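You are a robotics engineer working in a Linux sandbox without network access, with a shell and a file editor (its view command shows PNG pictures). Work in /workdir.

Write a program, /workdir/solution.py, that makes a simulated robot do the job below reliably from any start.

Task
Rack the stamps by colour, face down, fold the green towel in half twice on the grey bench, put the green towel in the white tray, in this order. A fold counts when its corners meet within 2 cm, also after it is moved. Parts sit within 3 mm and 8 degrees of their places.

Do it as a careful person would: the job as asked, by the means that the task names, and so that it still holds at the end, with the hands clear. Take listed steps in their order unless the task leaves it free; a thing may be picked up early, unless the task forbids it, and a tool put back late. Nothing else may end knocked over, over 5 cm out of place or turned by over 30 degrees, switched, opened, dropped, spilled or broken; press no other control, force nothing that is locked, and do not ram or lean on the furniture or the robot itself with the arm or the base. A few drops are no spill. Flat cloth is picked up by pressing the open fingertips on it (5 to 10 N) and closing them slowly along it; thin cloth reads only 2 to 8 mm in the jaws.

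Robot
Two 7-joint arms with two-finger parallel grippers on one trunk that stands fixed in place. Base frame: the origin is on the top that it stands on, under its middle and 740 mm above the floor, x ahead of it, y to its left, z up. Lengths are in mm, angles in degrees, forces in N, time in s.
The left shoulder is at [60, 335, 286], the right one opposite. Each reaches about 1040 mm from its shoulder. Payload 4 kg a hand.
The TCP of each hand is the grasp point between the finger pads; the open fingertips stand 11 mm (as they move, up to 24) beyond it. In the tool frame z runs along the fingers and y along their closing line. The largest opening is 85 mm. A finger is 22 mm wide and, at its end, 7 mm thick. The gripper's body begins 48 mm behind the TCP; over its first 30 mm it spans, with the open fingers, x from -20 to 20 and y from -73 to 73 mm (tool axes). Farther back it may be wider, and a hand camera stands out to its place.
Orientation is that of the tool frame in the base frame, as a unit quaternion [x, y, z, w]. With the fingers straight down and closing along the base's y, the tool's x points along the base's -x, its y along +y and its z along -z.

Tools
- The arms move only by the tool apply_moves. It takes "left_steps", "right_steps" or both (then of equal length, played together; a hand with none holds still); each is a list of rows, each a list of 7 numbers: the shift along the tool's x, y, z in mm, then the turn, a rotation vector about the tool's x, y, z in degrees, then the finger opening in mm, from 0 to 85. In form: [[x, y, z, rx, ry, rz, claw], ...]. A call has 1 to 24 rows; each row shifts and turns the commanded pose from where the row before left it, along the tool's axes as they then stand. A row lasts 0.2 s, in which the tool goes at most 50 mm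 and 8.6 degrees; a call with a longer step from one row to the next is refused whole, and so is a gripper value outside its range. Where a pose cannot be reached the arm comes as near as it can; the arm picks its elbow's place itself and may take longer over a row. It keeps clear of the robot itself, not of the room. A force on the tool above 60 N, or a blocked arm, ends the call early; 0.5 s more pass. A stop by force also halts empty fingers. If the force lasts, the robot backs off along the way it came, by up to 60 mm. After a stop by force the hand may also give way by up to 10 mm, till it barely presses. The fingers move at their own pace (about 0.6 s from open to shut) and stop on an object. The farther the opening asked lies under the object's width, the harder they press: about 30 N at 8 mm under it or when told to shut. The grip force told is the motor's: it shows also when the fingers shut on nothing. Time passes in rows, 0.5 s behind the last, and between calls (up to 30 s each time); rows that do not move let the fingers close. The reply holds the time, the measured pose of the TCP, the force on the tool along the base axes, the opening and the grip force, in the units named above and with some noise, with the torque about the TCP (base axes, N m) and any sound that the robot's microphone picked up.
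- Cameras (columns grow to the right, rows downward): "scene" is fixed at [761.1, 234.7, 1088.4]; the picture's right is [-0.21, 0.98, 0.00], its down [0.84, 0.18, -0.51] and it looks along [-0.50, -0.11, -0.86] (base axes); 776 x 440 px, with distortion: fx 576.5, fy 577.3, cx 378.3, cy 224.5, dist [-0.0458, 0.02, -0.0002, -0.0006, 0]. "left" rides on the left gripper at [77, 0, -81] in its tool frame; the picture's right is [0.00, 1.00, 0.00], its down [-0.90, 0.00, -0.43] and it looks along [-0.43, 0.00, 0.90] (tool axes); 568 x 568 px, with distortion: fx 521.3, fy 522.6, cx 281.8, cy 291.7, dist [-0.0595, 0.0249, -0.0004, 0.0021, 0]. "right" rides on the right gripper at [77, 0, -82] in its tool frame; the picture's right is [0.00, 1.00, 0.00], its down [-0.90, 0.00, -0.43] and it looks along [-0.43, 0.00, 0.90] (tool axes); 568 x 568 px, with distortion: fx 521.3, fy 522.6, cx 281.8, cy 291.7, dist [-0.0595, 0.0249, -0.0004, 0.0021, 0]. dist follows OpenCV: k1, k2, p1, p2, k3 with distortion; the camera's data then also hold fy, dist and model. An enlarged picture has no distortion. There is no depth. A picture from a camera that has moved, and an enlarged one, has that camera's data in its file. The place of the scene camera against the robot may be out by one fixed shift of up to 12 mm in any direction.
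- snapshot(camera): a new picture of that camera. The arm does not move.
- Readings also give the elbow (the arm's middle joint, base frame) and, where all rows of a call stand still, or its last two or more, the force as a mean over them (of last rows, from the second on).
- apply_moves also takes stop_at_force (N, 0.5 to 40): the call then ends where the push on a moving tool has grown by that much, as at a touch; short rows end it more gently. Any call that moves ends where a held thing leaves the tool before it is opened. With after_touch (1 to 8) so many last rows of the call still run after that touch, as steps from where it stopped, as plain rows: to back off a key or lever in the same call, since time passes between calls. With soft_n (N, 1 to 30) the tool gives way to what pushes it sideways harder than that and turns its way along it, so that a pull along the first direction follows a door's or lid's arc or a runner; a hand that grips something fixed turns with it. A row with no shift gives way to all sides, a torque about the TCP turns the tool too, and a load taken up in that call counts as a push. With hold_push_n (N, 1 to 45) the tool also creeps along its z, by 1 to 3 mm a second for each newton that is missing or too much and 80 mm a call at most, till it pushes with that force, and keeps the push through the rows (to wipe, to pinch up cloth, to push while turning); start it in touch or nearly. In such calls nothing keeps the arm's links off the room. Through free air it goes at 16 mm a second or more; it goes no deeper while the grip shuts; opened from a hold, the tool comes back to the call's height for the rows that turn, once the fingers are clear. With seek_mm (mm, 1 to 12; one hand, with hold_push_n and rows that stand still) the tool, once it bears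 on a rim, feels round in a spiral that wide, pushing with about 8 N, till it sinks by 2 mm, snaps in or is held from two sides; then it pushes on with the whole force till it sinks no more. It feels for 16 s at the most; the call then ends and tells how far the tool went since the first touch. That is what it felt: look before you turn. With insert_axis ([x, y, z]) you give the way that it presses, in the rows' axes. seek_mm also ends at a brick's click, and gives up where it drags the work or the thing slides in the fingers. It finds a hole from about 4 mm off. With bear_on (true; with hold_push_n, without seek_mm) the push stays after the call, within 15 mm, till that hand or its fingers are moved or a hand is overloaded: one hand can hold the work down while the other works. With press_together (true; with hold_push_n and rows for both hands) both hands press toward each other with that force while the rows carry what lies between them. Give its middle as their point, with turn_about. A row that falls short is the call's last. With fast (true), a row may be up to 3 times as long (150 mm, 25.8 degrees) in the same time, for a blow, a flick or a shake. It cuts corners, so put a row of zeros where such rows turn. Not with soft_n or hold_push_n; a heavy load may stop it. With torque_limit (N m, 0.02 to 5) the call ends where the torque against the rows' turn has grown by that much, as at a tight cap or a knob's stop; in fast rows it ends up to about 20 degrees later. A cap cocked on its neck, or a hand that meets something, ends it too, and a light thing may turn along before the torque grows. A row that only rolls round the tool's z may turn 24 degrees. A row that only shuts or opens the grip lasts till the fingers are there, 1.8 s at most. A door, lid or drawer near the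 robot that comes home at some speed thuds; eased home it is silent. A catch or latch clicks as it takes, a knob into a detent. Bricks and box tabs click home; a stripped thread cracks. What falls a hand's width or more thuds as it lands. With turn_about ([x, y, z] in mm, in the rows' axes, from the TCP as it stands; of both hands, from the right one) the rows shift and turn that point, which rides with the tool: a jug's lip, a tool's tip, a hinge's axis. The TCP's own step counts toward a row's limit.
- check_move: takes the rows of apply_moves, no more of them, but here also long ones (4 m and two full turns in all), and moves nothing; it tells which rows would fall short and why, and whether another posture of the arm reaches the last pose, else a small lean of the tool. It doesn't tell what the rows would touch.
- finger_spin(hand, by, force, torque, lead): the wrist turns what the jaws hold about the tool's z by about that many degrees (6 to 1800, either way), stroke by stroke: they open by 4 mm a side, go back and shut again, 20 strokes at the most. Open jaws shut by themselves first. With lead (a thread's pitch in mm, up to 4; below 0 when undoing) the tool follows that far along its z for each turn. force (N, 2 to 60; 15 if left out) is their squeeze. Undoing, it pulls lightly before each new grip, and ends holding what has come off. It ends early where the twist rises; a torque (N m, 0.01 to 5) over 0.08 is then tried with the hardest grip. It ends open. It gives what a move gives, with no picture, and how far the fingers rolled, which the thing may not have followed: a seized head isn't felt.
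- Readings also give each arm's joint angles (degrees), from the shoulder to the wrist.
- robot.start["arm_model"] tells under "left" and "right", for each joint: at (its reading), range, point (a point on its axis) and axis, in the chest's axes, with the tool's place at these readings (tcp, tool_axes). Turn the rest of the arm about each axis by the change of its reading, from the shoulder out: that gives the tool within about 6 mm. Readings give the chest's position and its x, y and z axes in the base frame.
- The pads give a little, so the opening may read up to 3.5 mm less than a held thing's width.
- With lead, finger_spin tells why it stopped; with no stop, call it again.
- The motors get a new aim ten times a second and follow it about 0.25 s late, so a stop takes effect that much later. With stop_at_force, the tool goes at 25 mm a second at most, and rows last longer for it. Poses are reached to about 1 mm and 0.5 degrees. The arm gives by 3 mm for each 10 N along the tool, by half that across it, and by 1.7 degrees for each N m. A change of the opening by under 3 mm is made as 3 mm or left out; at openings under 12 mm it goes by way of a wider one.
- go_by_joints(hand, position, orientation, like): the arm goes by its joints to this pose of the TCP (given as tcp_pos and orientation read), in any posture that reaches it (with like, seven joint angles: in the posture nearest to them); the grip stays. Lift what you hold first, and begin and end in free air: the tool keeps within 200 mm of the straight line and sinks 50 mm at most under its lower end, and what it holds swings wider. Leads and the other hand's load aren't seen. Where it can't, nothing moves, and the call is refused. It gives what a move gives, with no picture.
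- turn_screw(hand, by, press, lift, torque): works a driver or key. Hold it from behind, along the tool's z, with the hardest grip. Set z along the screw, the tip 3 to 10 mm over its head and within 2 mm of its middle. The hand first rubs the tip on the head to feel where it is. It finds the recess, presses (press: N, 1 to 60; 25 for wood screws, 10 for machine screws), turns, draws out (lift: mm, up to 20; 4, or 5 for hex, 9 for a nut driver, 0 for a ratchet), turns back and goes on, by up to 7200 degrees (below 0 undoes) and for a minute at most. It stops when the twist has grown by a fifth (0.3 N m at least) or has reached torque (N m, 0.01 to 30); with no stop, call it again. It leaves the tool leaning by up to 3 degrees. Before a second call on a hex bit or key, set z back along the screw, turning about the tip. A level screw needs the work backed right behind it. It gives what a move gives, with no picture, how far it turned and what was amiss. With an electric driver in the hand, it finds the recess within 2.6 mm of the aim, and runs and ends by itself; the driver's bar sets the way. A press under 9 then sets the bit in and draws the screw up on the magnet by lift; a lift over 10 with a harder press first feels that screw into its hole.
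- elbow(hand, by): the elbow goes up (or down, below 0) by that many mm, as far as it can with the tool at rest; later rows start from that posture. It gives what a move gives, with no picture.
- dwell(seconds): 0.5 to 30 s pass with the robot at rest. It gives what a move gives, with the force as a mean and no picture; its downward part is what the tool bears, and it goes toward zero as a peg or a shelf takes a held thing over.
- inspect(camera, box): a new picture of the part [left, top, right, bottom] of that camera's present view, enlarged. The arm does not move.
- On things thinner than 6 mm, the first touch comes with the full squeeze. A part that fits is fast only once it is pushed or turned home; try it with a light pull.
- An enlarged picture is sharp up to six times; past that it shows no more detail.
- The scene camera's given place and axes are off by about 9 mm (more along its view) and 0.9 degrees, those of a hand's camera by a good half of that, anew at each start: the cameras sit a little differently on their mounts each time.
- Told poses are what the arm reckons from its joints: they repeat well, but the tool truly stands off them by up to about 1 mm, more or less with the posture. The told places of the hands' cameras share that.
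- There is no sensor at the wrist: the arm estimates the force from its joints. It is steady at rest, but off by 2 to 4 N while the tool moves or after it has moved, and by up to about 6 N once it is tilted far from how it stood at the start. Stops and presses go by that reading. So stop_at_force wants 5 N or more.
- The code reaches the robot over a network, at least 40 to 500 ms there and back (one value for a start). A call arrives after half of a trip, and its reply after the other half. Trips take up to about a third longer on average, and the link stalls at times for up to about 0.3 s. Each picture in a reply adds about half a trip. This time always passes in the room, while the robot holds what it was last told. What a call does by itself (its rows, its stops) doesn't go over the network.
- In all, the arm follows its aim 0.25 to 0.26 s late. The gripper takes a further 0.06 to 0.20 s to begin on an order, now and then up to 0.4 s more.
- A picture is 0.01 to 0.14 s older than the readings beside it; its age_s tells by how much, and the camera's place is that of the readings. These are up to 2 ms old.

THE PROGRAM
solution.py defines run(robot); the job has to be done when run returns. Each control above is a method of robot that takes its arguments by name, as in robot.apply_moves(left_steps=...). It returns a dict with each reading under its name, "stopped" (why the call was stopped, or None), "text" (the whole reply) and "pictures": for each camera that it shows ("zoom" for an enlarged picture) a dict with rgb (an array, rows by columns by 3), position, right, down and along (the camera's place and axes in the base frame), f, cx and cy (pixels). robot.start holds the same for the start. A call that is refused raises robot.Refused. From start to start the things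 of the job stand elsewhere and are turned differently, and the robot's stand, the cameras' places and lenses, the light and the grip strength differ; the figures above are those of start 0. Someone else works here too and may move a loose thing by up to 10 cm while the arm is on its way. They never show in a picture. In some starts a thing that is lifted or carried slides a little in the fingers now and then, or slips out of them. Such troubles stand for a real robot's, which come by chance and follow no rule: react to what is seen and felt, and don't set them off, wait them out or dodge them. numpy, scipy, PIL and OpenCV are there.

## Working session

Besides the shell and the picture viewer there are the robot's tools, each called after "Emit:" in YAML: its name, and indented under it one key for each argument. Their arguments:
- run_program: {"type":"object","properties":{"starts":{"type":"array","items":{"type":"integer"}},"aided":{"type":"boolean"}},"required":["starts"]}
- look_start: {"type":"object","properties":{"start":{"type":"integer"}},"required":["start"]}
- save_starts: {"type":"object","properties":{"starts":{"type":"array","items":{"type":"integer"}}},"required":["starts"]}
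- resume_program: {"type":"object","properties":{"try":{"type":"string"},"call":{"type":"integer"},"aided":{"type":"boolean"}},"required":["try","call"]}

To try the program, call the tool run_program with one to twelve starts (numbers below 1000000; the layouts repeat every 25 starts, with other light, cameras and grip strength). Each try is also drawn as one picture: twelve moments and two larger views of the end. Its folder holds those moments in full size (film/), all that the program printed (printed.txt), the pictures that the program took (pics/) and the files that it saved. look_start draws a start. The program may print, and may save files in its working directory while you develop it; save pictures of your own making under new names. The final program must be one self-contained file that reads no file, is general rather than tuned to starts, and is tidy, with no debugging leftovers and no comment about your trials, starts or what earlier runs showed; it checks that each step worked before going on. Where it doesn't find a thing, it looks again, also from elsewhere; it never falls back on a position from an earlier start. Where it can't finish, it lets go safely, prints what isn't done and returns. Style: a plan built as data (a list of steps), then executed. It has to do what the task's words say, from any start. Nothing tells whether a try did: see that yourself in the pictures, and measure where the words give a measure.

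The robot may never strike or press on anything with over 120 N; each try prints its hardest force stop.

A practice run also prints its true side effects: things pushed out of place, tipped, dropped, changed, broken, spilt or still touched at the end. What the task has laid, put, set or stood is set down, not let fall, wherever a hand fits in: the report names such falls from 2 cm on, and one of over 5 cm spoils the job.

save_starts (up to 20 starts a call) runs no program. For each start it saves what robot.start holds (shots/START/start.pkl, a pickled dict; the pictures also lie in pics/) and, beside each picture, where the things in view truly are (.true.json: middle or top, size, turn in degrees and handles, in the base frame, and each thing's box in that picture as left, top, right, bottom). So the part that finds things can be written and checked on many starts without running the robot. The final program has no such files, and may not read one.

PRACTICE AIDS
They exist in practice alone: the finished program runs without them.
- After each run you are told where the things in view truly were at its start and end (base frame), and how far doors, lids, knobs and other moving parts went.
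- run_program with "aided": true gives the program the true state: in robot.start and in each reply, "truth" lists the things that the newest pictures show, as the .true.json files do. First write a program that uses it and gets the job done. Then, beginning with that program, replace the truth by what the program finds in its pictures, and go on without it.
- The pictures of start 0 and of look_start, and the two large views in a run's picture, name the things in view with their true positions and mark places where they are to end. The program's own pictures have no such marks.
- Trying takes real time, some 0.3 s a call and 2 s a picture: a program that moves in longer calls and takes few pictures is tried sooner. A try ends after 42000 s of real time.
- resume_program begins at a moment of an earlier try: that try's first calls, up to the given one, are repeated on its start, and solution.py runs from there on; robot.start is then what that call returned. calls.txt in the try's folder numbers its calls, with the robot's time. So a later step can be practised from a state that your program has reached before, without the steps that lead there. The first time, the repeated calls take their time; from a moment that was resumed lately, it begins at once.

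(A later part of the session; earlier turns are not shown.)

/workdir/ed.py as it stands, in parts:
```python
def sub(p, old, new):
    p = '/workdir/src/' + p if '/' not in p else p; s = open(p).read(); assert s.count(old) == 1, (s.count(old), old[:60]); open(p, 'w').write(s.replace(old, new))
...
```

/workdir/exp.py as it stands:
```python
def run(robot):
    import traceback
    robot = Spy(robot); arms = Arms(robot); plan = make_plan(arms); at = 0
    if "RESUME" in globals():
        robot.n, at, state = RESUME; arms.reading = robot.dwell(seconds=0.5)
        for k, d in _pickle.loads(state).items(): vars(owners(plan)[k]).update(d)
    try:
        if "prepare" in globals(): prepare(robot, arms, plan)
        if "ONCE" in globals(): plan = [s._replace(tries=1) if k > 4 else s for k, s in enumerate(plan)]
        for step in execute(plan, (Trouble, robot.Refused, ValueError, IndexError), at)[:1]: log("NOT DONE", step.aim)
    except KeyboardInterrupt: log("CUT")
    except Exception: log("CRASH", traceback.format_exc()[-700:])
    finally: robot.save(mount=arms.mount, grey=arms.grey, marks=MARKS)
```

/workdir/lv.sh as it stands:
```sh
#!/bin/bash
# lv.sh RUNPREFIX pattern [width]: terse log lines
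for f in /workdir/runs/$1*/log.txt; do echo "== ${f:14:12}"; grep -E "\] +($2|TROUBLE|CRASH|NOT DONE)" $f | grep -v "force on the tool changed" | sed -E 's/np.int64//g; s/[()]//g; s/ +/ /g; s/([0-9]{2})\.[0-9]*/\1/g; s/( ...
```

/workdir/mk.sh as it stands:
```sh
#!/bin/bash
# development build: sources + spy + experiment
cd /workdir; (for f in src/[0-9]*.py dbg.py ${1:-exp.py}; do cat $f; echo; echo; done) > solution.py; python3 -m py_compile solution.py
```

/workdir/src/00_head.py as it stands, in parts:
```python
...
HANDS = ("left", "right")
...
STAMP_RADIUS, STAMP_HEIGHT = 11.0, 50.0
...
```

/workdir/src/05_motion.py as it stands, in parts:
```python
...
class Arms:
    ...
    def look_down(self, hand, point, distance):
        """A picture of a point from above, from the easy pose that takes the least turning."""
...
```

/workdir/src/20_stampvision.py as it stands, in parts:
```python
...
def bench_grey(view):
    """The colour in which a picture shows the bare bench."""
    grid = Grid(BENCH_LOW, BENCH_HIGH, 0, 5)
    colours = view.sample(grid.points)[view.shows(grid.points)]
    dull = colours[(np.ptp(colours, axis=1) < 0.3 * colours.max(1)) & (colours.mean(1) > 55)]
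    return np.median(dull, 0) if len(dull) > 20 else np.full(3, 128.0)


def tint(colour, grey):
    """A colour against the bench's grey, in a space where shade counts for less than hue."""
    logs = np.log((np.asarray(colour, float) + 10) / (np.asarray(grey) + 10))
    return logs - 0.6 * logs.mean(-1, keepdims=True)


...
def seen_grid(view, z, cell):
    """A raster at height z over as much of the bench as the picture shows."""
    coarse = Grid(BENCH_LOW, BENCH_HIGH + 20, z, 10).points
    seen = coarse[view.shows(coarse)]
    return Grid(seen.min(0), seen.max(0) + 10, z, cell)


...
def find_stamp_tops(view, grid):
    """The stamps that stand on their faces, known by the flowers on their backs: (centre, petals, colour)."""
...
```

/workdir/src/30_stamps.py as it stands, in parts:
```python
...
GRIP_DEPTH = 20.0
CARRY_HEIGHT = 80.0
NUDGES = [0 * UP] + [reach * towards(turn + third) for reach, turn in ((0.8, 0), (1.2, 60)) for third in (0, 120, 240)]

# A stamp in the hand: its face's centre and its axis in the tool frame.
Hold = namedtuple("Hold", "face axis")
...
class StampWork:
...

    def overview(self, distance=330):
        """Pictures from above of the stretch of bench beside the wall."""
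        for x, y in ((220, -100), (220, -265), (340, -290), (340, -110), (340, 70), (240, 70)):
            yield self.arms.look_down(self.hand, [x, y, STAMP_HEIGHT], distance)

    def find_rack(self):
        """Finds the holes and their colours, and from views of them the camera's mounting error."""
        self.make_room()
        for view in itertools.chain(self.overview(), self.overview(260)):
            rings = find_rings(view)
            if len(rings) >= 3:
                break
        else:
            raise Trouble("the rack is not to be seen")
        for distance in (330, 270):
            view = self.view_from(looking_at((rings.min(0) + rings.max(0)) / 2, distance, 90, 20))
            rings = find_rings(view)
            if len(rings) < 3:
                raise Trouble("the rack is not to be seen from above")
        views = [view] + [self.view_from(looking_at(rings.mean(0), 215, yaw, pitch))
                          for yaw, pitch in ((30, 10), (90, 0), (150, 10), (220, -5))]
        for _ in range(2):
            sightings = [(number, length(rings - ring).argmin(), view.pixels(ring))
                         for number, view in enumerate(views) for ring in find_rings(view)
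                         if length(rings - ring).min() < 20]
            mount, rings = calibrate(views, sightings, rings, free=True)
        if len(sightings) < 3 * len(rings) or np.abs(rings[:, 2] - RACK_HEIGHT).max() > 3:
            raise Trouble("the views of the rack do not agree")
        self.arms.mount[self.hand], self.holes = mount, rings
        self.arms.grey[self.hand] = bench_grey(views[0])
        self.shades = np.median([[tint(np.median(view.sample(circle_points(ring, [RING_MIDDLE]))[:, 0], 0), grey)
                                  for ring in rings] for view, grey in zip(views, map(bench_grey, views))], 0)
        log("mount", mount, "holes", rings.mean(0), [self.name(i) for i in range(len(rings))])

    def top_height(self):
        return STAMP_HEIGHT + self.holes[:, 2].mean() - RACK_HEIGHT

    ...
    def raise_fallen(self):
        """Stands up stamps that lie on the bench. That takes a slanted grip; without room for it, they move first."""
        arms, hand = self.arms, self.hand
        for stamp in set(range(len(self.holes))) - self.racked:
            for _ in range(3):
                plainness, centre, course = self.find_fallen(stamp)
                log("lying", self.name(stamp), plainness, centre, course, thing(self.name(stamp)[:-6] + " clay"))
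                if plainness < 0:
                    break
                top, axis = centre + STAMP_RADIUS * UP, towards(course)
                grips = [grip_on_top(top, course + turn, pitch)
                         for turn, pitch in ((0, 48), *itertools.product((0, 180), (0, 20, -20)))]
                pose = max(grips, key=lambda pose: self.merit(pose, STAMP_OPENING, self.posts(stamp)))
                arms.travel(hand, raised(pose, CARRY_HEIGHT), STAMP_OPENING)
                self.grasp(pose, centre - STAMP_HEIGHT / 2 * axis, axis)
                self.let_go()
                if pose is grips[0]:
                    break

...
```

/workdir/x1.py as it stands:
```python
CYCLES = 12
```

```bash
cd /workdir && cp -r src src_good11 && cat ed.py && cat > e.py <<'E'
exec(open('ed.py').read())
sub(S,'''    def overview(self, distance=330):
        """Pictures from above of the stretch of bench beside the wall."""
        for x, y in ((220, -100), (220, -265), (340, -290), (340, -110), (340, 70), (240, 70)):
            yield self.arms.look_down(self.hand, [x, y, STAMP_HEIGHT], distance)
''','''    def overview(self):
        """Pictures from above of the stretch of bench beside the wall; the later ones are closer and reach farther."""
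        for stations, distance in ((FIRST_LOOKS, 330), (FURTHER_LOOKS, 290)):
            for x, y in stations:
                yield self.arms.look_down(self.hand, [x, y, STAMP_HEIGHT], distance)
''')
sub(S,'''CARRY_HEIGHT = 80.0
''','''CARRY_HEIGHT = 80.0
FIRST_LOOKS = [(220, -100), (220, -265), (340, -290), (340, -110), (340, 70), (240, 70)]
FURTHER_LOOKS = [(130, 110), (120, -80), (120, -230), (190, -330), (350, -330), (360, -180), (360, -20), (340, 130)]
''')
sub(S,"for view in itertools.chain(self.overview(), self.overview(260)):","for view in self.overview():")
sub(S,'''        for distance in (330, 270):
            for view in self.overview(distance):
                grey = bench_grey(view)
                for centre, petals, colour in find_stamp_tops(view, seen_grid(view, self.top_height(), 0.5)):
                    self.tints.setdefault(petals, []).append(tint(colour, grey))
                    places.setdefault(petals, []).append(centre)
            if len(places) >= len(self.holes):
                break
''','''        for count, view in enumerate(self.overview(), 1):
            grey = bench_grey(view)
            for centre, petals, colour in find_stamp_tops(view, seen_grid(view, self.top_height(), 0.5)):
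                self.tints.setdefault(petals, []).append(tint(colour, grey))
                places.setdefault(petals, []).append(centre)
            if count >= len(FIRST_LOOKS) and len(places) >= len(self.holes):
                break
''')
sub(S,"if plainness < 0:","if plainness < 0.02:")
E
grep -h "lying" runs/0[3-7]*/log.txt | cut -c1-200 | head -40
```

```text
def sub(p, old, new):
    p = '/workdir/src/' + p if '/' not in p else p; s = open(p).read(); assert s.count(old) == 1, (s.count(old), old[:60]); open(p, 'w').write(s.replace(old, new))
def between(p, a, b, new):
    p = '/workdir/src/' + p if '/' not in p else p; s = open(p).read(); assert s.count(a) == 1, (s.count(a), a); i = s.index(a); j = s.index(b, i + len(a)) if b else len(s); open(p, 'w').write(s[:i] + new + s[j:])
M, V, SV, S, TV, T, P = '05_motion.py', '10_vision.py', '20_stampvision.py', '30_stamps.py', '40_towelvision.py', '50_towel.py', '90_plan.py'
[324 505.2s 123] lying black stamp 0.3188515195187746 [ 375. -113.   11.] 160 {'name': 'black clay stamp', 'centre': [374.0, -119.0, 11.0], 'size': [22.0, 22.0, 50.0], 'yaw': -110.0, 'tilt': 90, 'foot
[357 583.3s 205] lying black stamp 0.3553586568460593 [ 283. -107.   11.] 100 {'name': 'black clay stamp', 'centre': [284.0, -107.0, 11.0], 'size': [22.0, 22.0, 50.0], 'yaw': -170.0, 'tilt': 90, 'foot
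[389 651.2s 276] lying black stamp 0.3409321976581986 [ 284. -105.   11.] 100 {'name': 'black clay stamp', 'centre': [285.0, -105.0, 11.0], 'size': [22.0, 22.0, 50.0], 'yaw': -170.0, 'tilt': 90, 'foot
[421 720.4s 350] lying green stamp 0.359626370106606 [273. -21.  11.] 45 {'name': 'green clay stamp', 'centre': [274.0, -21.0, 11.0], 'size': [22.0, 22.0, 50.0], 'yaw': -46.0, 'tilt': 90, 'foot_top_z'
[325 504.0s 61] lying black stamp 0.3224682935904731 [ 375. -113.   11.] 160 {'name': 'black clay stamp', 'centre': [374.0, -119.0, 11.0], 'size': [22.0, 22.0, 50.0], 'yaw': -110.0, 'tilt': 90, 'foot_
[359 580.9s 131] lying black stamp 0.31865089138290975 [ 305. -114.   11.] 50 {'name': 'black clay stamp', 'centre': [306.0, -114.0, 11.0], 'size': [22.0, 22.0, 50.0], 'yaw': 135.0, 'tilt': 90, 'foot_
[392 655.2s 205] lying green stamp 0.3742922188071879 [273. -21.  11.] 45 {'name': 'green clay stamp', 'centre': [274.0, -21.0, 11.0], 'size': [22.0, 22.0, 50.0], 'yaw': -46.0, 'tilt': 90, 'foot_top_z
[424 724.9s 276] lying green stamp 0.3632161161813343 [ 345. -271.   11.] 45 {'name': 'green clay stamp', 'centre': [347.0, -271.0, 11.0], 'size': [22.0, 22.0, 50.0], 'yaw': -44.0, 'tilt': 90, 'foot_t
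[456 796.0s 347] lying white stamp 0.31711359475645773 [ 299. -283.   11.] 90 {'name': 'white clay stamp', 'centre': [299.0, -283.0, 11.0], 'size': [22.0, 22.0, 50.0], 'yaw': -178.0, 'tilt': 90, 'foot
[488 863.3s 411] lying white stamp 0.31054686486509153 [ 387. -194.   11.] 45 {'name': 'white clay stamp', 'centre': [388.0, -194.0, 11.0], 'size': [22.0, 22.0, 50.0], 'yaw': 135.0, 'tilt': 90, 'foot_
[289 404.9s 522] lying orange stamp 0.046531062305022686 [  77. -246.   11.] 75 {'name': 'orange clay stamp', 'centre': [75.0, -256.0, 25.0], 'size': [22.0, 22.0, 50.0], 'yaw': -54.0, 'tilt': 0, 'foot
[298 496.0s 579] lying orange stamp 0.06452938925859719 [  83. -257.   11.] 185 {'name': 'orange clay stamp', 'centre': [75.0, -256.0, 25.0], 'size': [22.0, 22.0, 50.0], 'yaw': -54.0, 'tilt': 0, 'foot
[370 647.4s 742] lying orange stamp 0.048607532835681005 [  82. -252.   11.] 225 {'name': 'orange clay stamp', 'centre': [75.0, -256.0, 25.0], 'size': [22.0, 22.0, 50.0], 'yaw': -54.0, 'tilt': 0, 'foo
[445 805.3s 905] lying orange stamp 0.03669656151285394 [  83. -252.   11.] 225 {'name': 'orange clay stamp', 'centre': [75.0, -256.0, 25.0], 'size': [22.0, 22.0, 50.0], 'yaw': -54.0, 'tilt': 0, 'foot
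[519 956.8s 1051] lying orange stamp 0.028928198073022382 [  83. -252.   11.] 225 {'name': 'orange clay stamp', 'centre': [75.0, -256.0, 25.0], 'size': [22.0, 22.0, 50.0], 'yaw': -54.0, 'tilt': 0, 'fo
```

```bash
cd /workdir && sed -i 's/plainness < 0.02/plainness < 0.12/' e.py && cat >> e.py <<'E'
sub(T,'''        """Brings the held side onto the other on a shallow slope, which keeps it drawn, and slips the fingers out."""
        left, right = (self.ends[hand] for hand in HANDS)
''','''        """Brings the held side onto the other on a shallow slope, which keeps it drawn, and slips the fingers out."""
        left, right = (self.ends[hand] + LAYING_OFFSETS[self.layers][hand] for hand in HANDS)
''')
sub(T,'''LOOKOUTS = [''','''LOOKOUTS = [''')
s=open('src/'+T).read()
a='''(330, 300, 0), (300, -250, 0)]
'''
s=s.replace(a,a+'''
# Where held corners are aimed, from the lying ones. The first fold allows for the slip of its layers in the second.
LAYING_OFFSETS = {1: {"left": (-5, 2.5, 0), "right": (-1, 2.5, 0)}, 2: {"left": (-2.5, 0, 0), "right": (-2.5, 0, 0)}}
''')
open('src/'+T,'w').write(s)
E
python3 e.py && ./mk.sh "x1.py exp.py"
```

```text
(no output)
```

Emit:
run_program:
  starts: [348,363,366,367,370,354,351,356,392,355,352,359]
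  aided: true

```text
start 348: the program ran to its end; ended at 888 s after 549 calls; force stops 0; side effects: none; picture: runs/071_start348/film.png
truly, at the start (base frame, mm): red clay stamp middle [351.0, -158.0, 25.0], turned -69.0 degrees; orange clay stamp middle [220.0, -210.0, 25.0], turned 61.0 degrees; yellow clay stamp middle [417.0, -212.0, 25.0], turned -64.0 degrees; green clay stamp middle [269.0, -57.0, 25.0], turned 89.0 degrees; blue clay stamp middle [220.0, -122.0, 25.0], turned -149.0 degrees; purple clay stamp middle [190.0, -291.0, 25.0], turned -124.0 degrees; pink clay stamp middle [391.0, -310.0, 25.0], turned 10.0 degrees; white clay stamp middle [228.0, -375.0, 25.0], turned -78.0 degrees; black clay stamp middle [371.0, -51.0, 25.0], turned -7.0 degrees; green towel middle [124.0, 187.0, 24.0], its own corners [[227.0, 241.0, 1.0], [111.0, 231.0, 2.0], [23.0, 242.0, 10.0], [91.0, 47.0, 1.0]], 26% lying open; towel tray top [250.0, 510.0, 4.0], turned 90.0 degrees
truly, at the end (base frame, mm): red clay stamp middle [96.0, -214.0, 33.0], turned -9.0 degrees; orange clay stamp middle [97.0, -170.0, 33.0], turned 61.0 degrees; yellow clay stamp middle [96.0, -127.0, 33.0], turned -64.0 degrees; green clay stamp middle [140.0, -214.0, 33.0], turned -166.0 degrees; blue clay stamp middle [140.0, -170.0, 33.0], turned -134.0 degrees; purple clay stamp middle [140.0, -126.0, 33.0], turned -140.0 degrees; pink clay stamp middle [184.0, -214.0, 33.0], turned -83.0 degrees; white clay stamp middle [185.0, -170.0, 33.0], turned 180.0 degrees; black clay stamp middle [184.0, -126.0, 33.0], turned -7.0 degrees; green towel middle [262.0, 508.0, 8.0], its own corners [[336.0, 599.0, 10.0], [335.0, 601.0, 6.0], [334.0, 602.0, 5.0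], [329.0, 604.0, 10.0]], 27% lying open; grey bench top [100.0, 150.0, 0.0], turned 90.0 degrees; towel tray top [250.0, 510.0, 4.0], turned 90.0 degrees; white tray middle [250.0, 510.0, 15.0], turned 90.0 degrees

start 363: the program ran to its end; ended at 3684 s after 1880 calls; force stops 0; side effects: none; picture: runs/071_start363/film.png
truly, at the start (base frame, mm): red clay stamp middle [337.0, -38.0, 25.0], turned -29.0 degrees; orange clay stamp middle [75.0, -256.0, 25.0], turned -54.0 degrees; yellow clay stamp middle [268.0, -307.0, 25.0], turned 21.0 degrees; green clay stamp middle [229.0, -112.0, 25.0], turned -45.0 degrees; blue clay stamp middle [226.0, -226.0, 25.0], turned 64.0 degrees; purple clay stamp middle [323.0, -157.0, 25.0], turned 66.0 degrees; pink clay stamp middle [367.0, -250.0, 25.0], turned 57.0 degrees; white clay stamp middle [240.0, -163.0, 25.0], turned 125.0 degrees; black clay stamp middle [240.0, 18.0, 25.0], turned -5.0 degrees; green towel middle [179.0, 123.0, 20.0], its own corners [[291.0, 185.0, 1.0], [193.0, 156.0, 1.0], [12.0, 123.0, 1.0], [120.0, 16.0, 1.0]], 27% lying open; towel tray top [250.0, 510.0, 4.0], turned 90.0 degrees
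truly, at the end (base frame, mm): red clay stamp middle [96.0, -214.0, 33.0], turned -74.0 degrees; orange clay stamp middle [96.0, -170.0, 33.0], turned 64.0 degrees; yellow clay stamp middle [95.0, -127.0, 33.0], turned 21.0 degrees; green clay stamp middle [141.0, -214.0, 33.0], turned 59.0 degrees; blue clay stamp middle [140.0, -169.0, 33.0], turned 79.0 degrees; purple clay stamp middle [141.0, -126.0, 33.0], turned 52.0 degrees; pink clay stamp middle [184.0, -213.0, 33.0], turned 12.0 degrees; white clay stamp middle [184.0, -169.0, 33.0], turned 125.0 degrees; black clay stamp middle [184.0, -125.0, 33.0], turned 81.0 degrees; green towel middle [262.0, 505.0, 9.0], its own corners [[320.0, 606.0, 17.0], [329.0, 600.0, 5.0], [332.0, 598.0, 6.0], [327.0, 571.0, 15.0]], 27% lying open; grey bench top [100.0, 150.0, 0.0], turned 90.0 degrees; towel tray top [250.0, 510.0, 4.0], turned 90.0 degrees; white tray middle [250.0, 510.0, 15.0], turned 90.0 degrees
spread the towel: the left hand did not get to [185. 157. 195.]
take the towel by a short side: the towel's short side does not lie free
lay half of the towel down: a corner of the towel is rolled up
lay half of the towel down: a corner of the towel is rolled up
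lay half of the towel down: a corner of the towel is rolled up
find the towel's flat side: the towel does not come smooth
lay half of the towel down: a corner of the towel is rolled up
take the towel's flat side: the fingers missed the towel's edge, or rolled it up
lay half of the towel down: a corner of the towel is rolled up
lay half of the towel down: a corner of the towel is rolled up
find the towel's flat side: the towel does not come smooth
lay half of the towel down: a corner of the towel is rolled up
lay half of the towel down: the towel does not lie down straight
fold the towel in half again: the towel does not lie down straight
check the first fold: the towel's corners do not meet
take the opposite corner: the towel does not hang open
take the opposite corner: the towel does not hang open
lay half of the towel down: a corner of the towel is rolled up
lay half of the towel down: a corner of the towel is rolled up
lay half of the towel down: a corner of the towel is rolled up
find the towel's flat side: the towel does not come smooth
lay half of the towel down: the towel does not lie down straight

start 366: the program ran to its end; ended at 916 s after 537 calls; force stops 0; side effects: none; picture: runs/071_start366/film.png
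truly, at the start (base frame, mm): red clay stamp middle [316.0, -28.0, 25.0], turned -74.0 degrees; orange clay stamp middle [303.0, -355.0, 25.0], turned -172.0 degrees; yellow clay stamp middle [405.0, -93.0, 25.0], turned 117.0 degrees; green clay stamp middle [223.0, -42.0, 25.0], turned -82.0 degrees; blue clay stamp middle [276.0, -136.0, 25.0], turned -15.0 degrees; purple clay stamp middle [378.0, -177.0, 25.0], turned 110.0 degrees; pink clay stamp middle [344.0, -308.0, 25.0], turned -135.0 degrees; white clay stamp middle [191.0, -300.0, 25.0], turned 89.0 degrees; black clay stamp middle [317.0, -101.0, 25.0], turned -80.0 degrees; green towel middle [175.0, 174.0, 21.0], its own corners [[259.0, 277.0, 1.0], [177.0, 217.0, 1.0], [30.0, 185.0, 12.0], [186.0, 86.0, 1.0]], 25% lying open; grey bench top [100.0, 150.0, 0.0], turned 90.0 degrees; towel tray top [250.0, 510.0, 4.0], turned 90.0 degrees; white tray middle [250.0, 510.0, 15.0], turned 90.0 degrees
truly, at the end (base frame, mm): red clay stamp middle [96.0, -215.0, 33.0], turned -14.0 degrees; orange clay stamp middle [96.0, -170.0, 33.0], turned -171.0 degrees; yellow clay stamp middle [96.0, -126.0, 33.0], turned 117.0 degrees; green clay stamp middle [140.0, -214.0, 33.0], turned 23.0 degrees; blue clay stamp middle [141.0, -170.0, 33.0], turned -1.0 degrees; purple clay stamp middle [141.0, -125.0, 33.0], turned 111.0 degrees; pink clay stamp middle [184.0, -213.0, 33.0], turned 135.0 degrees; white clay stamp middle [184.0, -169.0, 33.0], turned 90.0 degrees; black clay stamp middle [184.0, -125.0, 33.0], turned -95.0 degrees; green towel middle [263.0, 506.0, 8.0], its own corners [[329.0, 603.0, 10.0], [332.0, 598.0, 5.0], [331.0, 599.0, 8.0], [335.0, 601.0, 10.0]], 27% lying open; grey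 bench top [100.0, 150.0, 0.0], turned 90.0 degrees; towel tray top [250.0, 510.0, 4.0], turned 90.0 degrees; white tray middle [250.0, 510.0, 15.0], turned 90.0 degrees

start 367: the program ran to its end; ended at 1140 s after 629 calls; force stops 0; side effects: none; picture: runs/071_start367/film.png
truly, at the start (base frame, mm): red clay stamp middle [338.0, -52.0, 25.0], turned 16.0 degrees; orange clay stamp middle [176.0, -295.0, 25.0], turned -108.0 degrees; yellow clay stamp middle [336.0, -246.0, 25.0], turned 160.0 degrees; green clay stamp middle [222.0, 15.0, 25.0], turned 88.0 degrees; blue clay stamp middle [381.0, -101.0, 25.0], turned 72.0 degrees; purple clay stamp middle [220.0, -213.0, 25.0], turned 91.0 degrees; pink clay stamp middle [402.0, -274.0, 25.0], turned 95.0 degrees; white clay stamp middle [310.0, -374.0, 25.0], turned -58.0 degrees; black clay stamp middle [282.0, -140.0, 25.0], turned 61.0 degrees; green towel middle [209.0, 184.0, 18.0], its own corners [[318.0, 251.0, 1.0], [208.0, 225.0, 1.0], [61.0, 228.0, 9.0], [128.0, 68.0, 1.0]], 28% lying open; grey bench top [100.0, 150.0, 0.0], turned 90.0 degrees; towel tray top [250.0, 510.0, 4.0], turned 90.0 degrees
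truly, at the end (base frame, mm): red clay stamp middle [96.0, -214.0, 33.0], turned -29.0 degrees; orange clay stamp middle [96.0, -169.0, 33.0], turned -109.0 degrees; yellow clay stamp middle [97.0, -126.0, 33.0], turned 161.0 degrees; green clay stamp middle [140.0, -214.0, 33.0], turned 103.0 degrees; blue clay stamp middle [140.0, -169.0, 33.0], turned 72.0 degrees; purple clay stamp middle [140.0, -126.0, 33.0], turned 91.0 degrees; pink clay stamp middle [184.0, -214.0, 33.0], turned 1.0 degrees; white clay stamp middle [184.0, -170.0, 33.0], turned -163.0 degrees; black clay stamp middle [184.0, -127.0, 33.0], turned 76.0 degrees; green towel middle [261.0, 507.0, 8.0], its own corners [[333.0, 599.0, 8.0], [336.0, 596.0, 6.0], [330.0, 601.0, 5.0], [330.0, 599.0, 10.0]], 27% lying open; grey bench top [100.0, 150.0, 0.0], turned 90.0 degrees; towel tray top [250.0, 510.0, 4.0], turned 90.0 degrees; white tray middle [250.0, 510.0, 15.0], turned 90.0 degrees
rack the stamps by colour, face down: the pink stamp does not go into its hole

start 370: the program ran to its end; ended at 815 s after 517 calls; force stops 0; side effects: none; picture: runs/071_start370/film.png
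truly, at the start (base frame, mm): red clay stamp middle [404.0, -58.0, 25.0], turned 62.0 degrees; orange clay stamp middle [213.0, -247.0, 25.0], turned -27.0 degrees; yellow clay stamp middle [397.0, -170.0, 25.0], turned -81.0 degrees; green clay stamp middle [222.0, -106.0, 25.0], turned 131.0 degrees; blue clay stamp middle [225.0, -151.0, 25.0], turned -137.0 degrees; purple clay stamp middle [298.0, -206.0, 25.0], turned -80.0 degrees; pink clay stamp middle [375.0, -363.0, 25.0], turned 106.0 degrees; white clay stamp middle [385.0, -254.0, 25.0], turned 150.0 degrees; black clay stamp middle [352.0, -133.0, 25.0], turned 149.0 degrees; green towel middle [186.0, 153.0, 19.0], its own corners [[283.0, 218.0, 1.0], [162.0, 209.0, 1.0], [57.0, 199.0, 1.0], [165.0, -4.0, 1.0]], 30% lying open; towel tray top [250.0, 510.0, 4.0], turned 90.0 degrees
truly, at the end (base frame, mm): red clay stamp middle [96.0, -214.0, 33.0], turned 17.0 degrees; orange clay stamp middle [96.0, -170.0, 33.0], turned -12.0 degrees; yellow clay stamp middle [97.0, -126.0, 33.0], turned -80.0 degrees; green clay stamp middle [141.0, -213.0, 33.0], turned -124.0 degrees; blue clay stamp middle [140.0, -169.0, 33.0], turned -137.0 degrees; purple clay stamp middle [140.0, -125.0, 33.0], turned -94.0 degrees; pink clay stamp middle [183.0, -214.0, 33.0], turned -14.0 degrees; white clay stamp middle [184.0, -170.0, 33.0], turned 151.0 degrees; black clay stamp middle [184.0, -125.0, 33.0], turned 164.0 degrees; green towel middle [262.0, 506.0, 8.0], its own corners [[332.0, 599.0, 12.0], [334.0, 598.0, 7.0], [330.0, 601.0, 5.0], [331.0, 601.0, 14.0]], 26% lying open; grey bench top [100.0, 150.0, 0.0], turned 90.0 degrees; towel tray top [250.0, 510.0, 4.0], turned 90.0 degrees; white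 tray middle [250.0, 510.0, 15.0], turned 90.0 degrees

start 354: the program ran to its end; ended at 954 s after 544 calls; force stops 0; side effects: none; picture: runs/071_start354/film.png
truly, at the start (base frame, mm): red clay stamp middle [376.0, 12.0, 25.0], turned 13.0 degrees; orange clay stamp middle [278.0, -166.0, 25.0], turned 81.0 degrees; yellow clay stamp middle [414.0, -240.0, 25.0], turned -143.0 degrees; green clay stamp middle [301.0, -48.0, 25.0], turned -25.0 degrees; blue clay stamp middle [180.0, -36.0, 25.0], turned -168.0 degrees; purple clay stamp middle [267.0, -259.0, 25.0], turned -41.0 degrees; pink clay stamp middle [355.0, -327.0, 25.0], turned 160.0 degrees; white clay stamp middle [366.0, -237.0, 25.0], turned 83.0 degrees; black clay stamp middle [362.0, -69.0, 25.0], turned 8.0 degrees; green towel middle [213.0, 193.0, 18.0], its own corners [[279.0, 290.0, 1.0], [212.0, 219.0, 1.0], [74.0, 160.0, 1.0], [266.0, 92.0, 1.0]], 24% lying open; grey bench top [100.0, 150.0, 0.0], turned 90.0 degrees; towel tray top [250.0, 510.0, 4.0], turned 90.0 degrees; white tray middle [250.0, 510.0, 15.0], turned 90.0 degrees
truly, at the end (base frame, mm): red clay stamp middle [96.0, -213.0, 33.0], turned -48.0 degrees; orange clay stamp middle [97.0, -170.0, 33.0], turned 80.0 degrees; yellow clay stamp middle [96.0, -126.0, 33.0], turned -143.0 degrees; green clay stamp middle [140.0, -213.0, 33.0], turned 80.0 degrees; blue clay stamp middle [140.0, -169.0, 33.0], turned -153.0 degrees; purple clay stamp middle [141.0, -125.0, 33.0], turned -56.0 degrees; pink clay stamp middle [184.0, -213.0, 33.0], turned 54.0 degrees; white clay stamp middle [185.0, -169.0, 33.0], turned 98.0 degrees; black clay stamp middle [185.0, -125.0,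 33.0], turned -89.0 degrees; green towel middle [262.0, 506.0, 8.0], its own corners [[329.0, 604.0, 6.0], [327.0, 598.0, 12.0], [333.0, 602.0, 10.0], [334.0, 597.0, 9.0]], 27% lying open; grey bench top [100.0, 150.0, 0.0], turned 90.0 degrees; towel tray top [250.0, 510.0, 4.0], turned 90.0 degrees; white tray middle [250.0, 510.0, 15.0], turned 90.0 degrees
take the opposite corner: stopped in row 2 (right hand): the held thing left the tool; the commanded pose is now the measured one

start 351: the program ran to its end; ended at 1525 s after 839 calls; force stops 0; side effects: clay towel is still touched; picture: runs/071_start351/film.png
truly, at the start (base frame, mm): red clay stamp middle [403.0, -49.0, 25.0], turned 134.0 degrees; orange clay stamp middle [259.0, -208.0, 25.0], turned 92.0 degrees; yellow clay stamp middle [366.0, 11.0, 25.0], turned 42.0 degrees; green clay stamp middle [241.0, -1.0, 25.0], turned 2.0 degrees; blue clay stamp middle [218.0, -195.0, 25.0], turned 61.0 degrees; purple clay stamp middle [208.0, -254.0, 25.0], turned -117.0 degrees; pink clay stamp middle [372.0, -186.0, 25.0], turned 98.0 degrees; white clay stamp middle [261.0, -287.0, 25.0], turned -95.0 degrees; black clay stamp middle [304.0, -25.0, 25.0], turned -47.0 degrees; green towel middle [219.0, 165.0, 16.0], its own corners [[335.0, 195.0, 1.0], [240.0, 190.0, 1.0], [84.0, 241.0, 1.0], [115.0, 91.0, 1.0]], 25% lying open; grey bench top [100.0, 150.0, 0.0], turned 90.0 degrees; towel tray top [250.0, 510.0, 4.0], turned 90.0 degrees
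truly, at the end (base frame, mm): blue clay stamp middle [140.0, -171.0, 33.0], turned 64.0 degrees; purple clay stamp middle [140.0, -126.0, 33.0], turned -131.0 degrees; pink clay stamp middle [184.0, -214.0, 33.0], turned 98.0 degrees; white clay stamp middle [184.0, -171.0, 33.0], turned -80.0 degrees; black clay stamp middle [184.0, -127.0, 33.0], turned -47.0 degrees; green towel middle [273.0, 85.0, 8.0], its own corners [[422.0, 164.0, 6.0], [217.0, 310.0, 17.0], [414.0, 50.0, 1.0], [217.0, -157.0, 18.0]], 51% lying open; grey bench top [100.0, 150.0, 0.0], turned 90.0 degrees; towel tray top [250.0, 510.0, 4.0], turned 90.0 degrees; white tray middle [250.0, 510.0, 15.0], turned 90.0 degrees
take the towel by a short side: no free corner of the towel is to be seen
take the towel by a short side: no free corner of the towel is to be seen
take the towel by a short side: no free corner of the towel is to be seen
take the towel by a short side: no free corner of the towel is to be seen
take the towel by a short side: no free corner of the towel is to be seen
take the towel by a short side: no free corner of the towel is to be seen
take the towel by a short side: no free corner of the towel is to be seen
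take the towel by a short side: no free corner of the towel is to be seen
take the towel by a short side: no free corner of the towel is to be seen
take the towel by a short side: no free corner of the towel is to be seen
take the towel by a short side: no free corner of the towel is to be seen
take the towel by a short side: no free corner of the towel is to be seen

start 356: the program ran to its end; ended at 1004 s after 526 calls; force stops 0; side effects: none; picture: runs/071_start356/film.png
truly, at the start (base frame, mm): red clay stamp middle [399.0, -126.0, 25.0], turned 4.0 degrees; orange clay stamp middle [211.0, -328.0, 25.0], turned 97.0 degrees; yellow clay stamp middle [414.0, -191.0, 25.0], turned -132.0 degrees; green clay stamp middle [323.0, -8.0, 25.0], turned 172.0 degrees; blue clay stamp middle [228.0, -150.0, 25.0], turned 124.0 degrees; purple clay stamp middle [245.0, -205.0, 25.0], turned 102.0 degrees; pink clay stamp middle [333.0, -214.0, 25.0], turned 137.0 degrees; white clay stamp middle [242.0, -255.0, 25.0], turned 84.0 degrees; black clay stamp middle [276.0, -149.0, 25.0], turned 72.0 degrees; green towel middle [182.0, 167.0, 20.0], its own corners [[273.0, 261.0, 1.0], [187.0, 207.0, 1.0], [37.0, 146.0, 1.0], [216.0, 10.0, 1.0]], 31% lying open; grey bench top [100.0, 150.0, 0.0], turned 90.0 degrees; towel tray top [250.0, 510.0, 4.0], turned 90.0 degrees
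truly, at the end (base frame, mm): red clay stamp middle [96.0, -214.0, 33.0], turned 48.0 degrees; orange clay stamp middle [96.0, -171.0, 33.0], turned 112.0 degrees; yellow clay stamp middle [96.0, -127.0, 33.0], turned -131.0 degrees; green clay stamp middle [140.0, -213.0, 33.0], turned -173.0 degrees; blue clay stamp middle [140.0, -170.0, 33.0], turned 124.0 degrees; purple clay stamp middle [141.0, -126.0, 33.0], turned 87.0 degrees; pink clay stamp middle [184.0, -213.0, 33.0], turned 123.0 degrees; white clay stamp middle [184.0, -171.0, 33.0], turned 100.0 degrees; black clay stamp middle [184.0, -126.0, 33.0], turned 72.0 degrees; green towel middle [260.0, 508.0, 8.0], its own corners [[332.0, 601.0, 8.0], [333.0, 603.0, 7.0], [332.0, 601.0, 5.0], [321.0, 605.0, 10.0]], 26% lying open; grey bench top [100.0, 150.0, 0.0], turned 90.0 degrees; towel tray top [250.0, 510.0, 4.0], turned 90.0 degrees; white tray middle [250.0, 510.0, 15.0], turned 90.0 degrees

start 392: the program ran to its end; ended at 1807 s after 1036 calls; force stops 0; side effects: none; picture: runs/071_start392/film.png
truly, at the start (base frame, mm): red clay stamp middle [338.0, -52.0, 25.0], turned 16.0 degrees; orange clay stamp middle [176.0, -295.0, 25.0], turned -108.0 degrees; yellow clay stamp middle [336.0, -246.0, 25.0], turned 160.0 degrees; green clay stamp middle [222.0, 15.0, 25.0], turned 88.0 degrees; blue clay stamp middle [381.0, -101.0, 25.0], turned 72.0 degrees; purple clay stamp middle [220.0, -213.0, 25.0], turned 91.0 degrees; pink clay stamp middle [402.0, -274.0, 25.0], turned 95.0 degrees; white clay stamp middle [310.0, -374.0, 25.0], turned -58.0 degrees; black clay stamp middle [282.0, -140.0, 25.0], turned 61.0 degrees; green towel middle [209.0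, 184.0, 18.0], its own corners [[318.0, 251.0, 1.0], [208.0, 225.0, 1.0], [61.0, 228.0, 9.0], [128.0, 68.0, 1.0]], 28% lying open; grey bench top [100.0, 150.0, 0.0], turned 90.0 degrees; towel tray top [250.0, 510.0, 4.0], turned 90.0 degrees
truly, at the end (base frame, mm): red clay stamp middle [96.0, -214.0, 33.0], turned -29.0 degrees; orange clay stamp middle [96.0, -169.0, 33.0], turned -108.0 degrees; yellow clay stamp middle [96.0, -127.0, 33.0], turned 160.0 degrees; green clay stamp middle [140.0, -214.0, 33.0], turned 104.0 degrees; blue clay stamp middle [141.0, -170.0, 33.0], turned 72.0 degrees; purple clay stamp middle [140.0, -126.0, 33.0], turned 91.0 degrees; pink clay stamp middle [184.0, -214.0, 33.0], turned 4.0 degrees; white clay stamp middle [184.0, -171.0, 33.0], turned -162.0 degrees; black clay stamp middle [183.0, -126.0, 33.0], turned 76.0 degrees; green towel middle [262.0, 506.0, 9.0], its own corners [[335.0, 596.0, 9.0], [330.0, 572.0, 16.0], [334.0, 592.0, 31.0], [333.0, 598.0, 5.0]], 26% lying open; grey bench top [100.0, 150.0, 0.0], turned 90.0 degrees; towel tray top [250.0, 510.0, 4.0], turned 90.0 degrees; white tray middle [250.0, 510.0, 15.0], turned 90.0 degrees
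spread the towel: the towel does not lie flat
take the towel by a short side: stopped in row 6 (right hand): the held thing left the tool; the commanded pose is now the measured one
take the opposite corner: the towel does not hang open
take the towel by a short side: no free corner of the towel is to be seen
lay half of the towel down: a corner of the towel is rolled up
lay half of the towel down: a corner of the towel is rolled up
lay half of the towel down: a corner of the towel is rolled up
find the towel's flat side: the towel does not come smooth
lay half of the towel down: a corner of the towel is rolled up

start 355: the program ran to its end; ended at 2318 s after 1242 calls; force stops 0; side effects: none; picture: runs/071_start355/film.png
truly, at the start (base frame, mm): red clay stamp middle [407.0, -3.0, 25.0], turned 10.0 degrees; orange clay stamp middle [205.0, -285.0, 25.0], turned -101.0 degrees; yellow clay stamp middle [303.0, -49.0, 25.0], turned -159.0 degrees; green clay stamp middle [208.0, -75.0, 25.0], turned -123.0 degrees; blue clay stamp middle [253.0, -256.0, 25.0], turned 63.0 degrees; purple clay stamp middle [272.0, -113.0, 25.0], turned 91.0 degrees; pink clay stamp middle [386.0, -247.0, 25.0], turned 60.0 degrees; white clay stamp middle [287.0, -352.0, 25.0], turned 21.0 degrees; black clay stamp middle [387.0, -99.0, 25.0], turned 131.0 degrees; green towel middle [183.0, 141.0, 22.0], its own corners [[296.0, 192.0, 1.0], [171.0, 183.0, 1.0], [41.0, 182.0, 1.0], [108.0, 52.0, 1.0]], 23% lying open; grey bench top [100.0, 150.0, 0.0], turned 90.0 degrees; towel tray top [250.0, 510.0, 4.0], turned 90.0 degrees
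truly, at the end (base frame, mm): red clay stamp middle [96.0, -214.0, 33.0], turned -49.0 degrees; orange clay stamp middle [96.0, -170.0, 33.0], turned -100.0 degrees; yellow clay stamp middle [96.0, -126.0, 33.0], turned -159.0 degrees; green clay stamp middle [141.0, -214.0, 33.0], turned -123.0 degrees; blue clay stamp middle [140.0, -170.0, 33.0], turned -27.0 degrees; purple clay stamp middle [140.0, -127.0, 33.0], turned 76.0 degrees; pink clay stamp middle [183.0, -214.0, 33.0], turned 15.0 degrees; white clay stamp middle [184.0, -169.0, 33.0], turned 34.0 degrees; black clay stamp middle [184.0, -126.0, 33.0], turned 37.0 degrees; green towel middle [262.0, 508.0, 9.0], its own corners [[340.0, 598.0, 5.0], [327.0, 591.0, 26.0], [330.0, 601.0, 14.0], [341.0, 591.0, 12.0]], 26% lying open; grey bench top [100.0, 150.0, 0.0], turned 90.0 degrees; towel tray top [250.0, 510.0, 4.0], turned 90.0 degrees; white tray middle [250.0, 510.0, 15.0], turned 90.0 degrees
take the opposite corner: the towel does not hang open
take the opposite corner: stopped in row 15 (left hand): the held thing left the tool; the commanded pose is now the measured one
spread the towel: the towel does not lie flat
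lay half of the towel down: a corner of the towel is rolled up
lay half of the towel down: the towel does not lie down straight
lay half of the towel down: a corner of the towel is rolled up
lay half of the towel down: a corner of the towel is rolled up
find the towel's flat side: the towel does not come smooth
take the opposite corner: the towel does not trail out
lay half of the towel down: a corner of the towel is rolled up
lay half of the towel down: a corner of the towel is rolled up
lay half of the towel down: a corner of the towel is rolled up
find the towel's flat side: the towel does not come smooth
while letting go: stopped in row 6 (right hand): the arm was blocked (upper arm on something outside); the commanded pose is now the measured one
lay half of the towel down: a corner of the towel is rolled up

start 352: the program ran to its end; ended at 2143 s after 1162 calls; force stops 0; side effects: none; picture: runs/071_start352/film.png
truly, at the start (base frame, mm): red clay stamp middle [369.0, -4.0, 25.0], turned -71.0 degrees; orange clay stamp middle [207.0, -250.0, 25.0], turned -179.0 degrees; yellow clay stamp middle [292.0, -328.0, 25.0], turned 81.0 degrees; green clay stamp middle [294.0, -66.0, 25.0], turned 174.0 degrees; blue clay stamp middle [223.0, -165.0, 25.0], turned 61.0 degrees; purple clay stamp middle [262.0, -270.0, 25.0], turned 137.0 degrees; pink clay stamp middle [315.0, -395.0, 25.0], turned 68.0 degrees; white clay stamp middle [346.0, -260.0, 25.0], turned -18.0 degrees; black clay stamp middle [242.0, -42.0, 25.0], turned -14.0 degrees; green towel middle [132.0, 188.0, 20.0], its own corners [[221.0, 278.0, 1.0], [135.0, 227.0, 1.0], [-5.0, 208.0, 1.0], [129.0, 86.0, 1.0]], 26% lying open; towel tray top [250.0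, 510.0, 4.0], turned 90.0 degrees
truly, at the end (base frame, mm): red clay stamp middle [96.0, -213.0, 33.0], turned -131.0 degrees; orange clay stamp middle [97.0, -170.0, 33.0], turned -165.0 degrees; yellow clay stamp middle [96.0, -126.0, 33.0], turned 96.0 degrees; green clay stamp middle [140.0, -214.0, 33.0], turned -80.0 degrees; blue clay stamp middle [140.0, -169.0, 33.0], turned 61.0 degrees; purple clay stamp middle [140.0, -125.0, 33.0], turned 123.0 degrees; pink clay stamp middle [185.0, -214.0, 33.0], turned -53.0 degrees; white clay stamp middle [184.0, -169.0, 33.0], turned -49.0 degrees; black clay stamp middle [184.0, -125.0, 33.0], turned 1.0 degrees; green towel middle [266.0, 506.0, 8.0], its own corners [[334.0, 600.0, 19.0], [335.0, 597.0, 5.0], [339.0, 599.0, 11.0], [341.0, 597.0, 12.0]], 27% lying open; grey bench top [100.0, 150.0, 0.0], turned 90.0 degrees; towel tray top [250.0, 510.0, 4.0], turned 90.0 degrees; white tray middle [250.0, 510.0, 15.0], turned 90.0 degrees
take the opposite corner: stopped in row 23 (right hand): the held thing left the tool; the commanded pose is now the measured one
find the towel's flat side: the towel does not lie flat
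spread the towel: the towel does not lie flat
spread the towel: the towel does not lie flat
lay half of the towel down: a corner of the towel is rolled up
find the towel's flat side: the towel does not lie flat
lay half of the towel down: a corner of the towel is rolled up
lay half of the towel down: a corner of the towel is rolled up
lay half of the towel down: a corner of the towel is rolled up
find the towel's flat side: the towel does not come smooth

start 359: the program ran to its end; ended at 1141 s after 619 calls; force stops 0; side effects: none; picture: runs/071_start359/film.png
truly, at the start (base frame, mm): red clay stamp middle [332.0, 25.0, 25.0], turned 160.0 degrees; orange clay stamp middle [249.0, -235.0, 25.0], turned -136.0 degrees; yellow clay stamp middle [356.0, -112.0, 25.0], turned -110.0 degrees; green clay stamp middle [218.0, -13.0, 25.0], turned 124.0 degrees; blue clay stamp middle [248.0, -94.0, 25.0], turned 84.0 degrees; purple clay stamp middle [294.0, -176.0, 25.0], turned -26.0 degrees; pink clay stamp middle [411.0, -188.0, 25.0], turned 112.0 degrees; white clay stamp middle [240.0, -182.0, 25.0], turned 115.0 degrees; black clay stamp middle [361.0, 83.0, 25.0], turned 168.0 degrees; green towel middle [166.0, 168.0, 19.0], its own corners [[277.0, 230.0, 1.0], [161.0, 210.0, 2.0], [15.0, 207.0, 1.0], [135.0, 27.0, 1.0]], 35% lying open; towel tray top [250.0, 510.0, 4.0], turned 90.0 degrees
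truly, at the end (base frame, mm): red clay stamp middle [96.0, -215.0, 33.0], turned -155.0 degrees; orange clay stamp middle [96.0, -171.0, 33.0], turned -136.0 degrees; yellow clay stamp middle [96.0, -125.0, 33.0], turned -110.0 degrees; green clay stamp middle [140.0, -215.0, 33.0], turned -131.0 degrees; blue clay stamp middle [140.0, -170.0, 33.0], turned 99.0 degrees; purple clay stamp middle [140.0, -127.0, 33.0], turned -35.0 degrees; pink clay stamp middle [184.0, -214.0, 33.0], turned 112.0 degrees; white clay stamp middle [184.0, -171.0, 33.0], turned 115.0 degrees; black clay stamp middle [184.0, -126.0, 33.0], turned -103.0 degrees; green towel middle [260.0, 505.0, 8.0], its own corners [[324.0, 602.0, 11.0], [327.0, 600.0, 5.0], [330.0, 597.0, 6.0], [332.0, 598.0, 11.0]], 26% lying open; grey bench top [100.0, 150.0, 0.0], turned 90.0 degrees; towel tray top [250.0, 510.0, 4.0], turned 90.0 degrees; white tray middle [250.0, 510.0, 15.0], turned 90.0 degrees
take the towel by a short side: the towel's short side does not lie free
```

```bash
cd /workdir; python3 t_f2.py 071; ./lv.sh 071_start351 'STEP (5)|pinch|shut|kite|triangle|hem|keep|stretched|top' 200 | head -40; python3 t_first.py 071
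```

```text
348 f1 lie ( -7  -4  2) held ( -3   6  0) | drawn (  1   0 -2) aim (  1   0 -2) hem  1 | laid (  2   0 -2) ( -1   2  3) (  5  -3  3)  8/ 8 | tray  9/ 9
352 f1 lie ( -7 -10  5) held ( -2   5  5) | drawn (  1  -4 -8) aim (  2  -1 -8) hem  2 | laid (  0  -4 -6) (  1  -1 10) (  5  -3  0)  6/16 | tray  8/14
354 f1 lie ( -2   0  2) held ( -2  -8  1) | drawn ( -6   8 -3) aim ( -3   5 -5) hem  3 | laid ( -6   7 -3) ( -3  -1  4) (  0   5  3)  9/11 | tray  9/ 9
355 f1 lie ( -6   0 10) held ( -2  -6 11) | drawn ( -3   8 -7) aim ( -3   7 -7) hem -0 | laid ( -2   7 -8) (-11   0 17) ( -7  10  1) 12/27 | tray 15/26
356 f1 lie ( -3  -6  0) held ( -3   3  3) | drawn ( -1  -2 -2) aim ( -1   0 -2) hem -3 | laid (  0  -2 -2) ( -6   2  3) (  2  -2  2)  9/ 9 | tray 12/13
359 f1 lie (  3  -1 10) held ( -4   1  1) | drawn ( -2   4 -2) aim ( -1   2 -2) hem  5 | laid ( -1   3 -1) (  0   4  6) (  6   2  5)  7/ 9 | tray  9/ 9
363 f1 lie (-10 -17  1) held (  1  27 14) | drawn ( -3   1 -3) aim (  1   0 -3) hem  9 | laid ( -3   1 -3) ( -3   1 16) (  1 -30 11) 31/34 | tray 36/36
366 f1 lie ( -5  -7  1) held ( -3   3  1) | drawn (  2  -1 -7) aim (  3   0 -7) hem  4 | laid (  2  -1 -2) (  4   5  3) (  9   2  3)  9/10 | tray  6/ 8
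367 f1 lie ( -4  -4  1) held ( -1   2  4) | drawn ( -6   6 -1) aim ( -1   2 -1) hem  2 | laid ( -6   6 -1) ( -3   3  6) ( -3   3  2)  8/ 9 | tray  8/ 8
370 f1 lie ( -2  -4  3) held (  0   3  3) | drawn ( -5   4 -5) aim (  0   0 -5) hem  7 | laid ( -5   4 -2) ( -1   3  8) ( -1   1  6)  6/11 | tray  5/ 9
392 f1 lie ( -7  -1  0) held ( -1  28 15) | drawn ( -1   2 -7) aim ( -1   2 -7) hem  2 | laid ( -2   3 -1) ( -1   4 22) ( -3 -22 11) 26/28 | tray 26/28
== 071_start351
300 STEP 5 take the towel by a corner
312 pinch right [116 90 0.] 50 104 232 0 T[[335,195,1],[240,190,1],[84,241,1],[115,91,1]]
315 shut [1.4 -1. 9.4] [0.1 1.8 1.5 ] 0.0
322 pinch right [98 100 0.] 37 90 230 0 T[[335,195,1],[240,190,1],[84,241,1],[98,99,1]]
325 shut [1.5 0.7 9. ] [0.4 0.9 2.0] 3.5
338 kite [218 110 0.] 415 109 15 T[[181,6,1],[218,114,1],[252,-75,3],[306,-302,139]]
342 pinch left [218 111 0.] -85 107 94 -10 T[[181,6,1],[218,114,1],[252,-75,3],[306,-302,139]]
345 shut [-0.2 -1.3 10] [1.0 1.9 3.1] 2.0
349 stretched 361 430 [0.6 -2.4 1. ] [0.9 3.5 -3. ]
358 TROUBLE take the towel by a short side no free corner of the towel is to be seen
358 keep left None ['left','right']
363 STEP 5 take the towel by a corner
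370 kite [276 32 0.] 431 83 24 T[[262,285,1],[297,468,115],[176,166,1],[275,33,10]]
373 pinch right [275 29 0.] 92 84 275 0 T[[262,285,1],[297,468,115],[176,166,1],[275,33,10]]
376 shut [2.5 -0.5 11 ] [1.9 2.1 1.4] 2.0
382 stretched 380 429 [1.4 -4.4 0.2] [2.3 2.9 -0.6]
391 TROUBLE take the towel by a short side no free corner of the towel is to be seen
391 keep right None ['right']
395 STEP 5 take the towel by a corner
411 kite [364 137 0.] 434 72 49 T[[135,5,1],[362,140,5],[165,-78,29],[310,-291,143]]
415 pinch left [365 139 0.] -111 75 66 0 T[[135,5,1],[362,140,5],[165,-78,29],[310,-291,143]]
418 shut [-0.8 -2.1 0.9] [0.0 0.1 0.8] 34
422 stretched 383 430 [-0.4 -3.1 -2.4] [2.1 4.5 -0.5]
431 TROUBLE take the towel by a short side no free corner of the towel is to be seen
431 keep left None ['left']
436 STEP 5 take the towel by a corner
443 kite [287 44 0.] 421 90 19 T[[281,306,1],[306,471,129],[143,153,1],[285,43,1]]
446 pinch right [286 42 0.] 97 87 276 0 T[[281,306,1],[307,471,129],[143,153,1],[285,43,1]]
449 shut [1.5 -1.5 9.2] [0.8 2.2 1.7] 2.4
456 stretched 367 429 [0.7 -1.2 0.1] [1.8 2.1 -0.7]
465 TROUBLE take the towel by a short side no free corner of the towel is to be seen
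465 keep right None ['right']
469 STEP 5 take the towel by a corner
485 kite [358 92 0.] 391 98 56 T[[165,-47,1],[358,95,1],[208,-113,1],[310,-291,146]]
490 pinch left [358 94 0.] -172 101 7.5 0 T[[165,-47,1],[358,95,1],[208,-113,1],[310,-291,146]]
493 shut [0.6 -3.6 10] [1.6 -1.7 2.0] 5.3
498 stretched 355 431 [0.1 -2.5 -0.6] [1.6 4.4 -0.5]
507 TROUBLE take the towel by a short side no free corner of the towel is to be seen
507 keep left None ['left']
 1 351 cyc13 d [c3 off4 y90 f17 a0] [c0 off12 y187 f48 a0] | r3/2/104=0.0 r3/1/90=3.5 l1/3/107=2.0 r3/11/85=2.0 l1/6/75=34.8
 2 352 cyc7 d14 [c0 off7 y271 f37 a0] [c3 off54 y94 f44 a0] | r3/66/134=1.3 r3/55/124=8.5 l0/131/110=3.2 r2/2/94=2.3 l0/1/97=5.9
 4 354 cyc2 d9 [c3 off1 y92 f23 a0] [c0 off2 y288 f29 a0] | r3/1/103=2.0 r1/69/118=7.3 l3/17/120=10.9 r1/16/90=3.1 l3/22/78=12.3
 5 355 cyc7 d26 [c0 off13 y181 f50 a0] [c3 off2 y53 f64 a0] | r3/2/131=8.4 l1/9/92=2.5 r3/48/89=12.0 l1/12/70=12.0 r3/33/121=5.5
 6 356 cyc1 d13 [c0 off2 y260 f40 a0] [c2 off4 y143 f12 a36] | r3/2/113=0.0 r3/1/94=2.9 l1/1/104=2.2 r0/3/92=2.5
 9 359 cyc2 d9 [c0 off5 y229 f33 a0] [c2 off1 y206 f10 a48] | r0/13/100=5.3 l2/7/69=2.4 r3/1/105=0.0 r3/1/83=11.3 l1/59/99=2.4
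13 363 cyc9 d36 [c0 off14 y172 f57 a0] [c3 off2 y17 f59 a0] | r3/1/111=8.4 l1/29/112=8.0 r3/40/116=2.8 r0/8/91=3.6 r3/1/110=7.2
16 366 cyc1 d8 [c3 off30 y56 f30 a0] [c0 off4 y276 f49 a0] | r3/35/89=5.3 l1/2/107=4.8 r3/1/104=0.0 r3/1/89=2.3 l2/1/94=2.1
17 367 cyc1 d8 [c3 off21 y47 f28 a0] [c3 off21 y47 f29 a0] | r3/27/122=7.4 l1/34/105=5.9 r0/1/99=2.3
17 392 cyc6 d28 [c3 off21 y48 f34 a0] [c1 off48 y258 f39 a0] | r3/25/121=8.0 l1/2/108=2.4 r0/1/90=6.4 r3/1/92=1.2 r2/60/102=4.0
20 370 cyc1 d9 [c3 off2 y-5 f15 a0] [c1 off44 y246 f33 a2] | r3/1/106=0.0 r3/1/84=4.7 l1/2/109=1.9 r0/2/96=2.5
23 348 cyc1 d9 [c3 off2 y46 f13 a44] [c0 off1 y240 f90 a0] | r3/2/102=2.3 l1/3/105=2.0 r0/3/92=2.3
```

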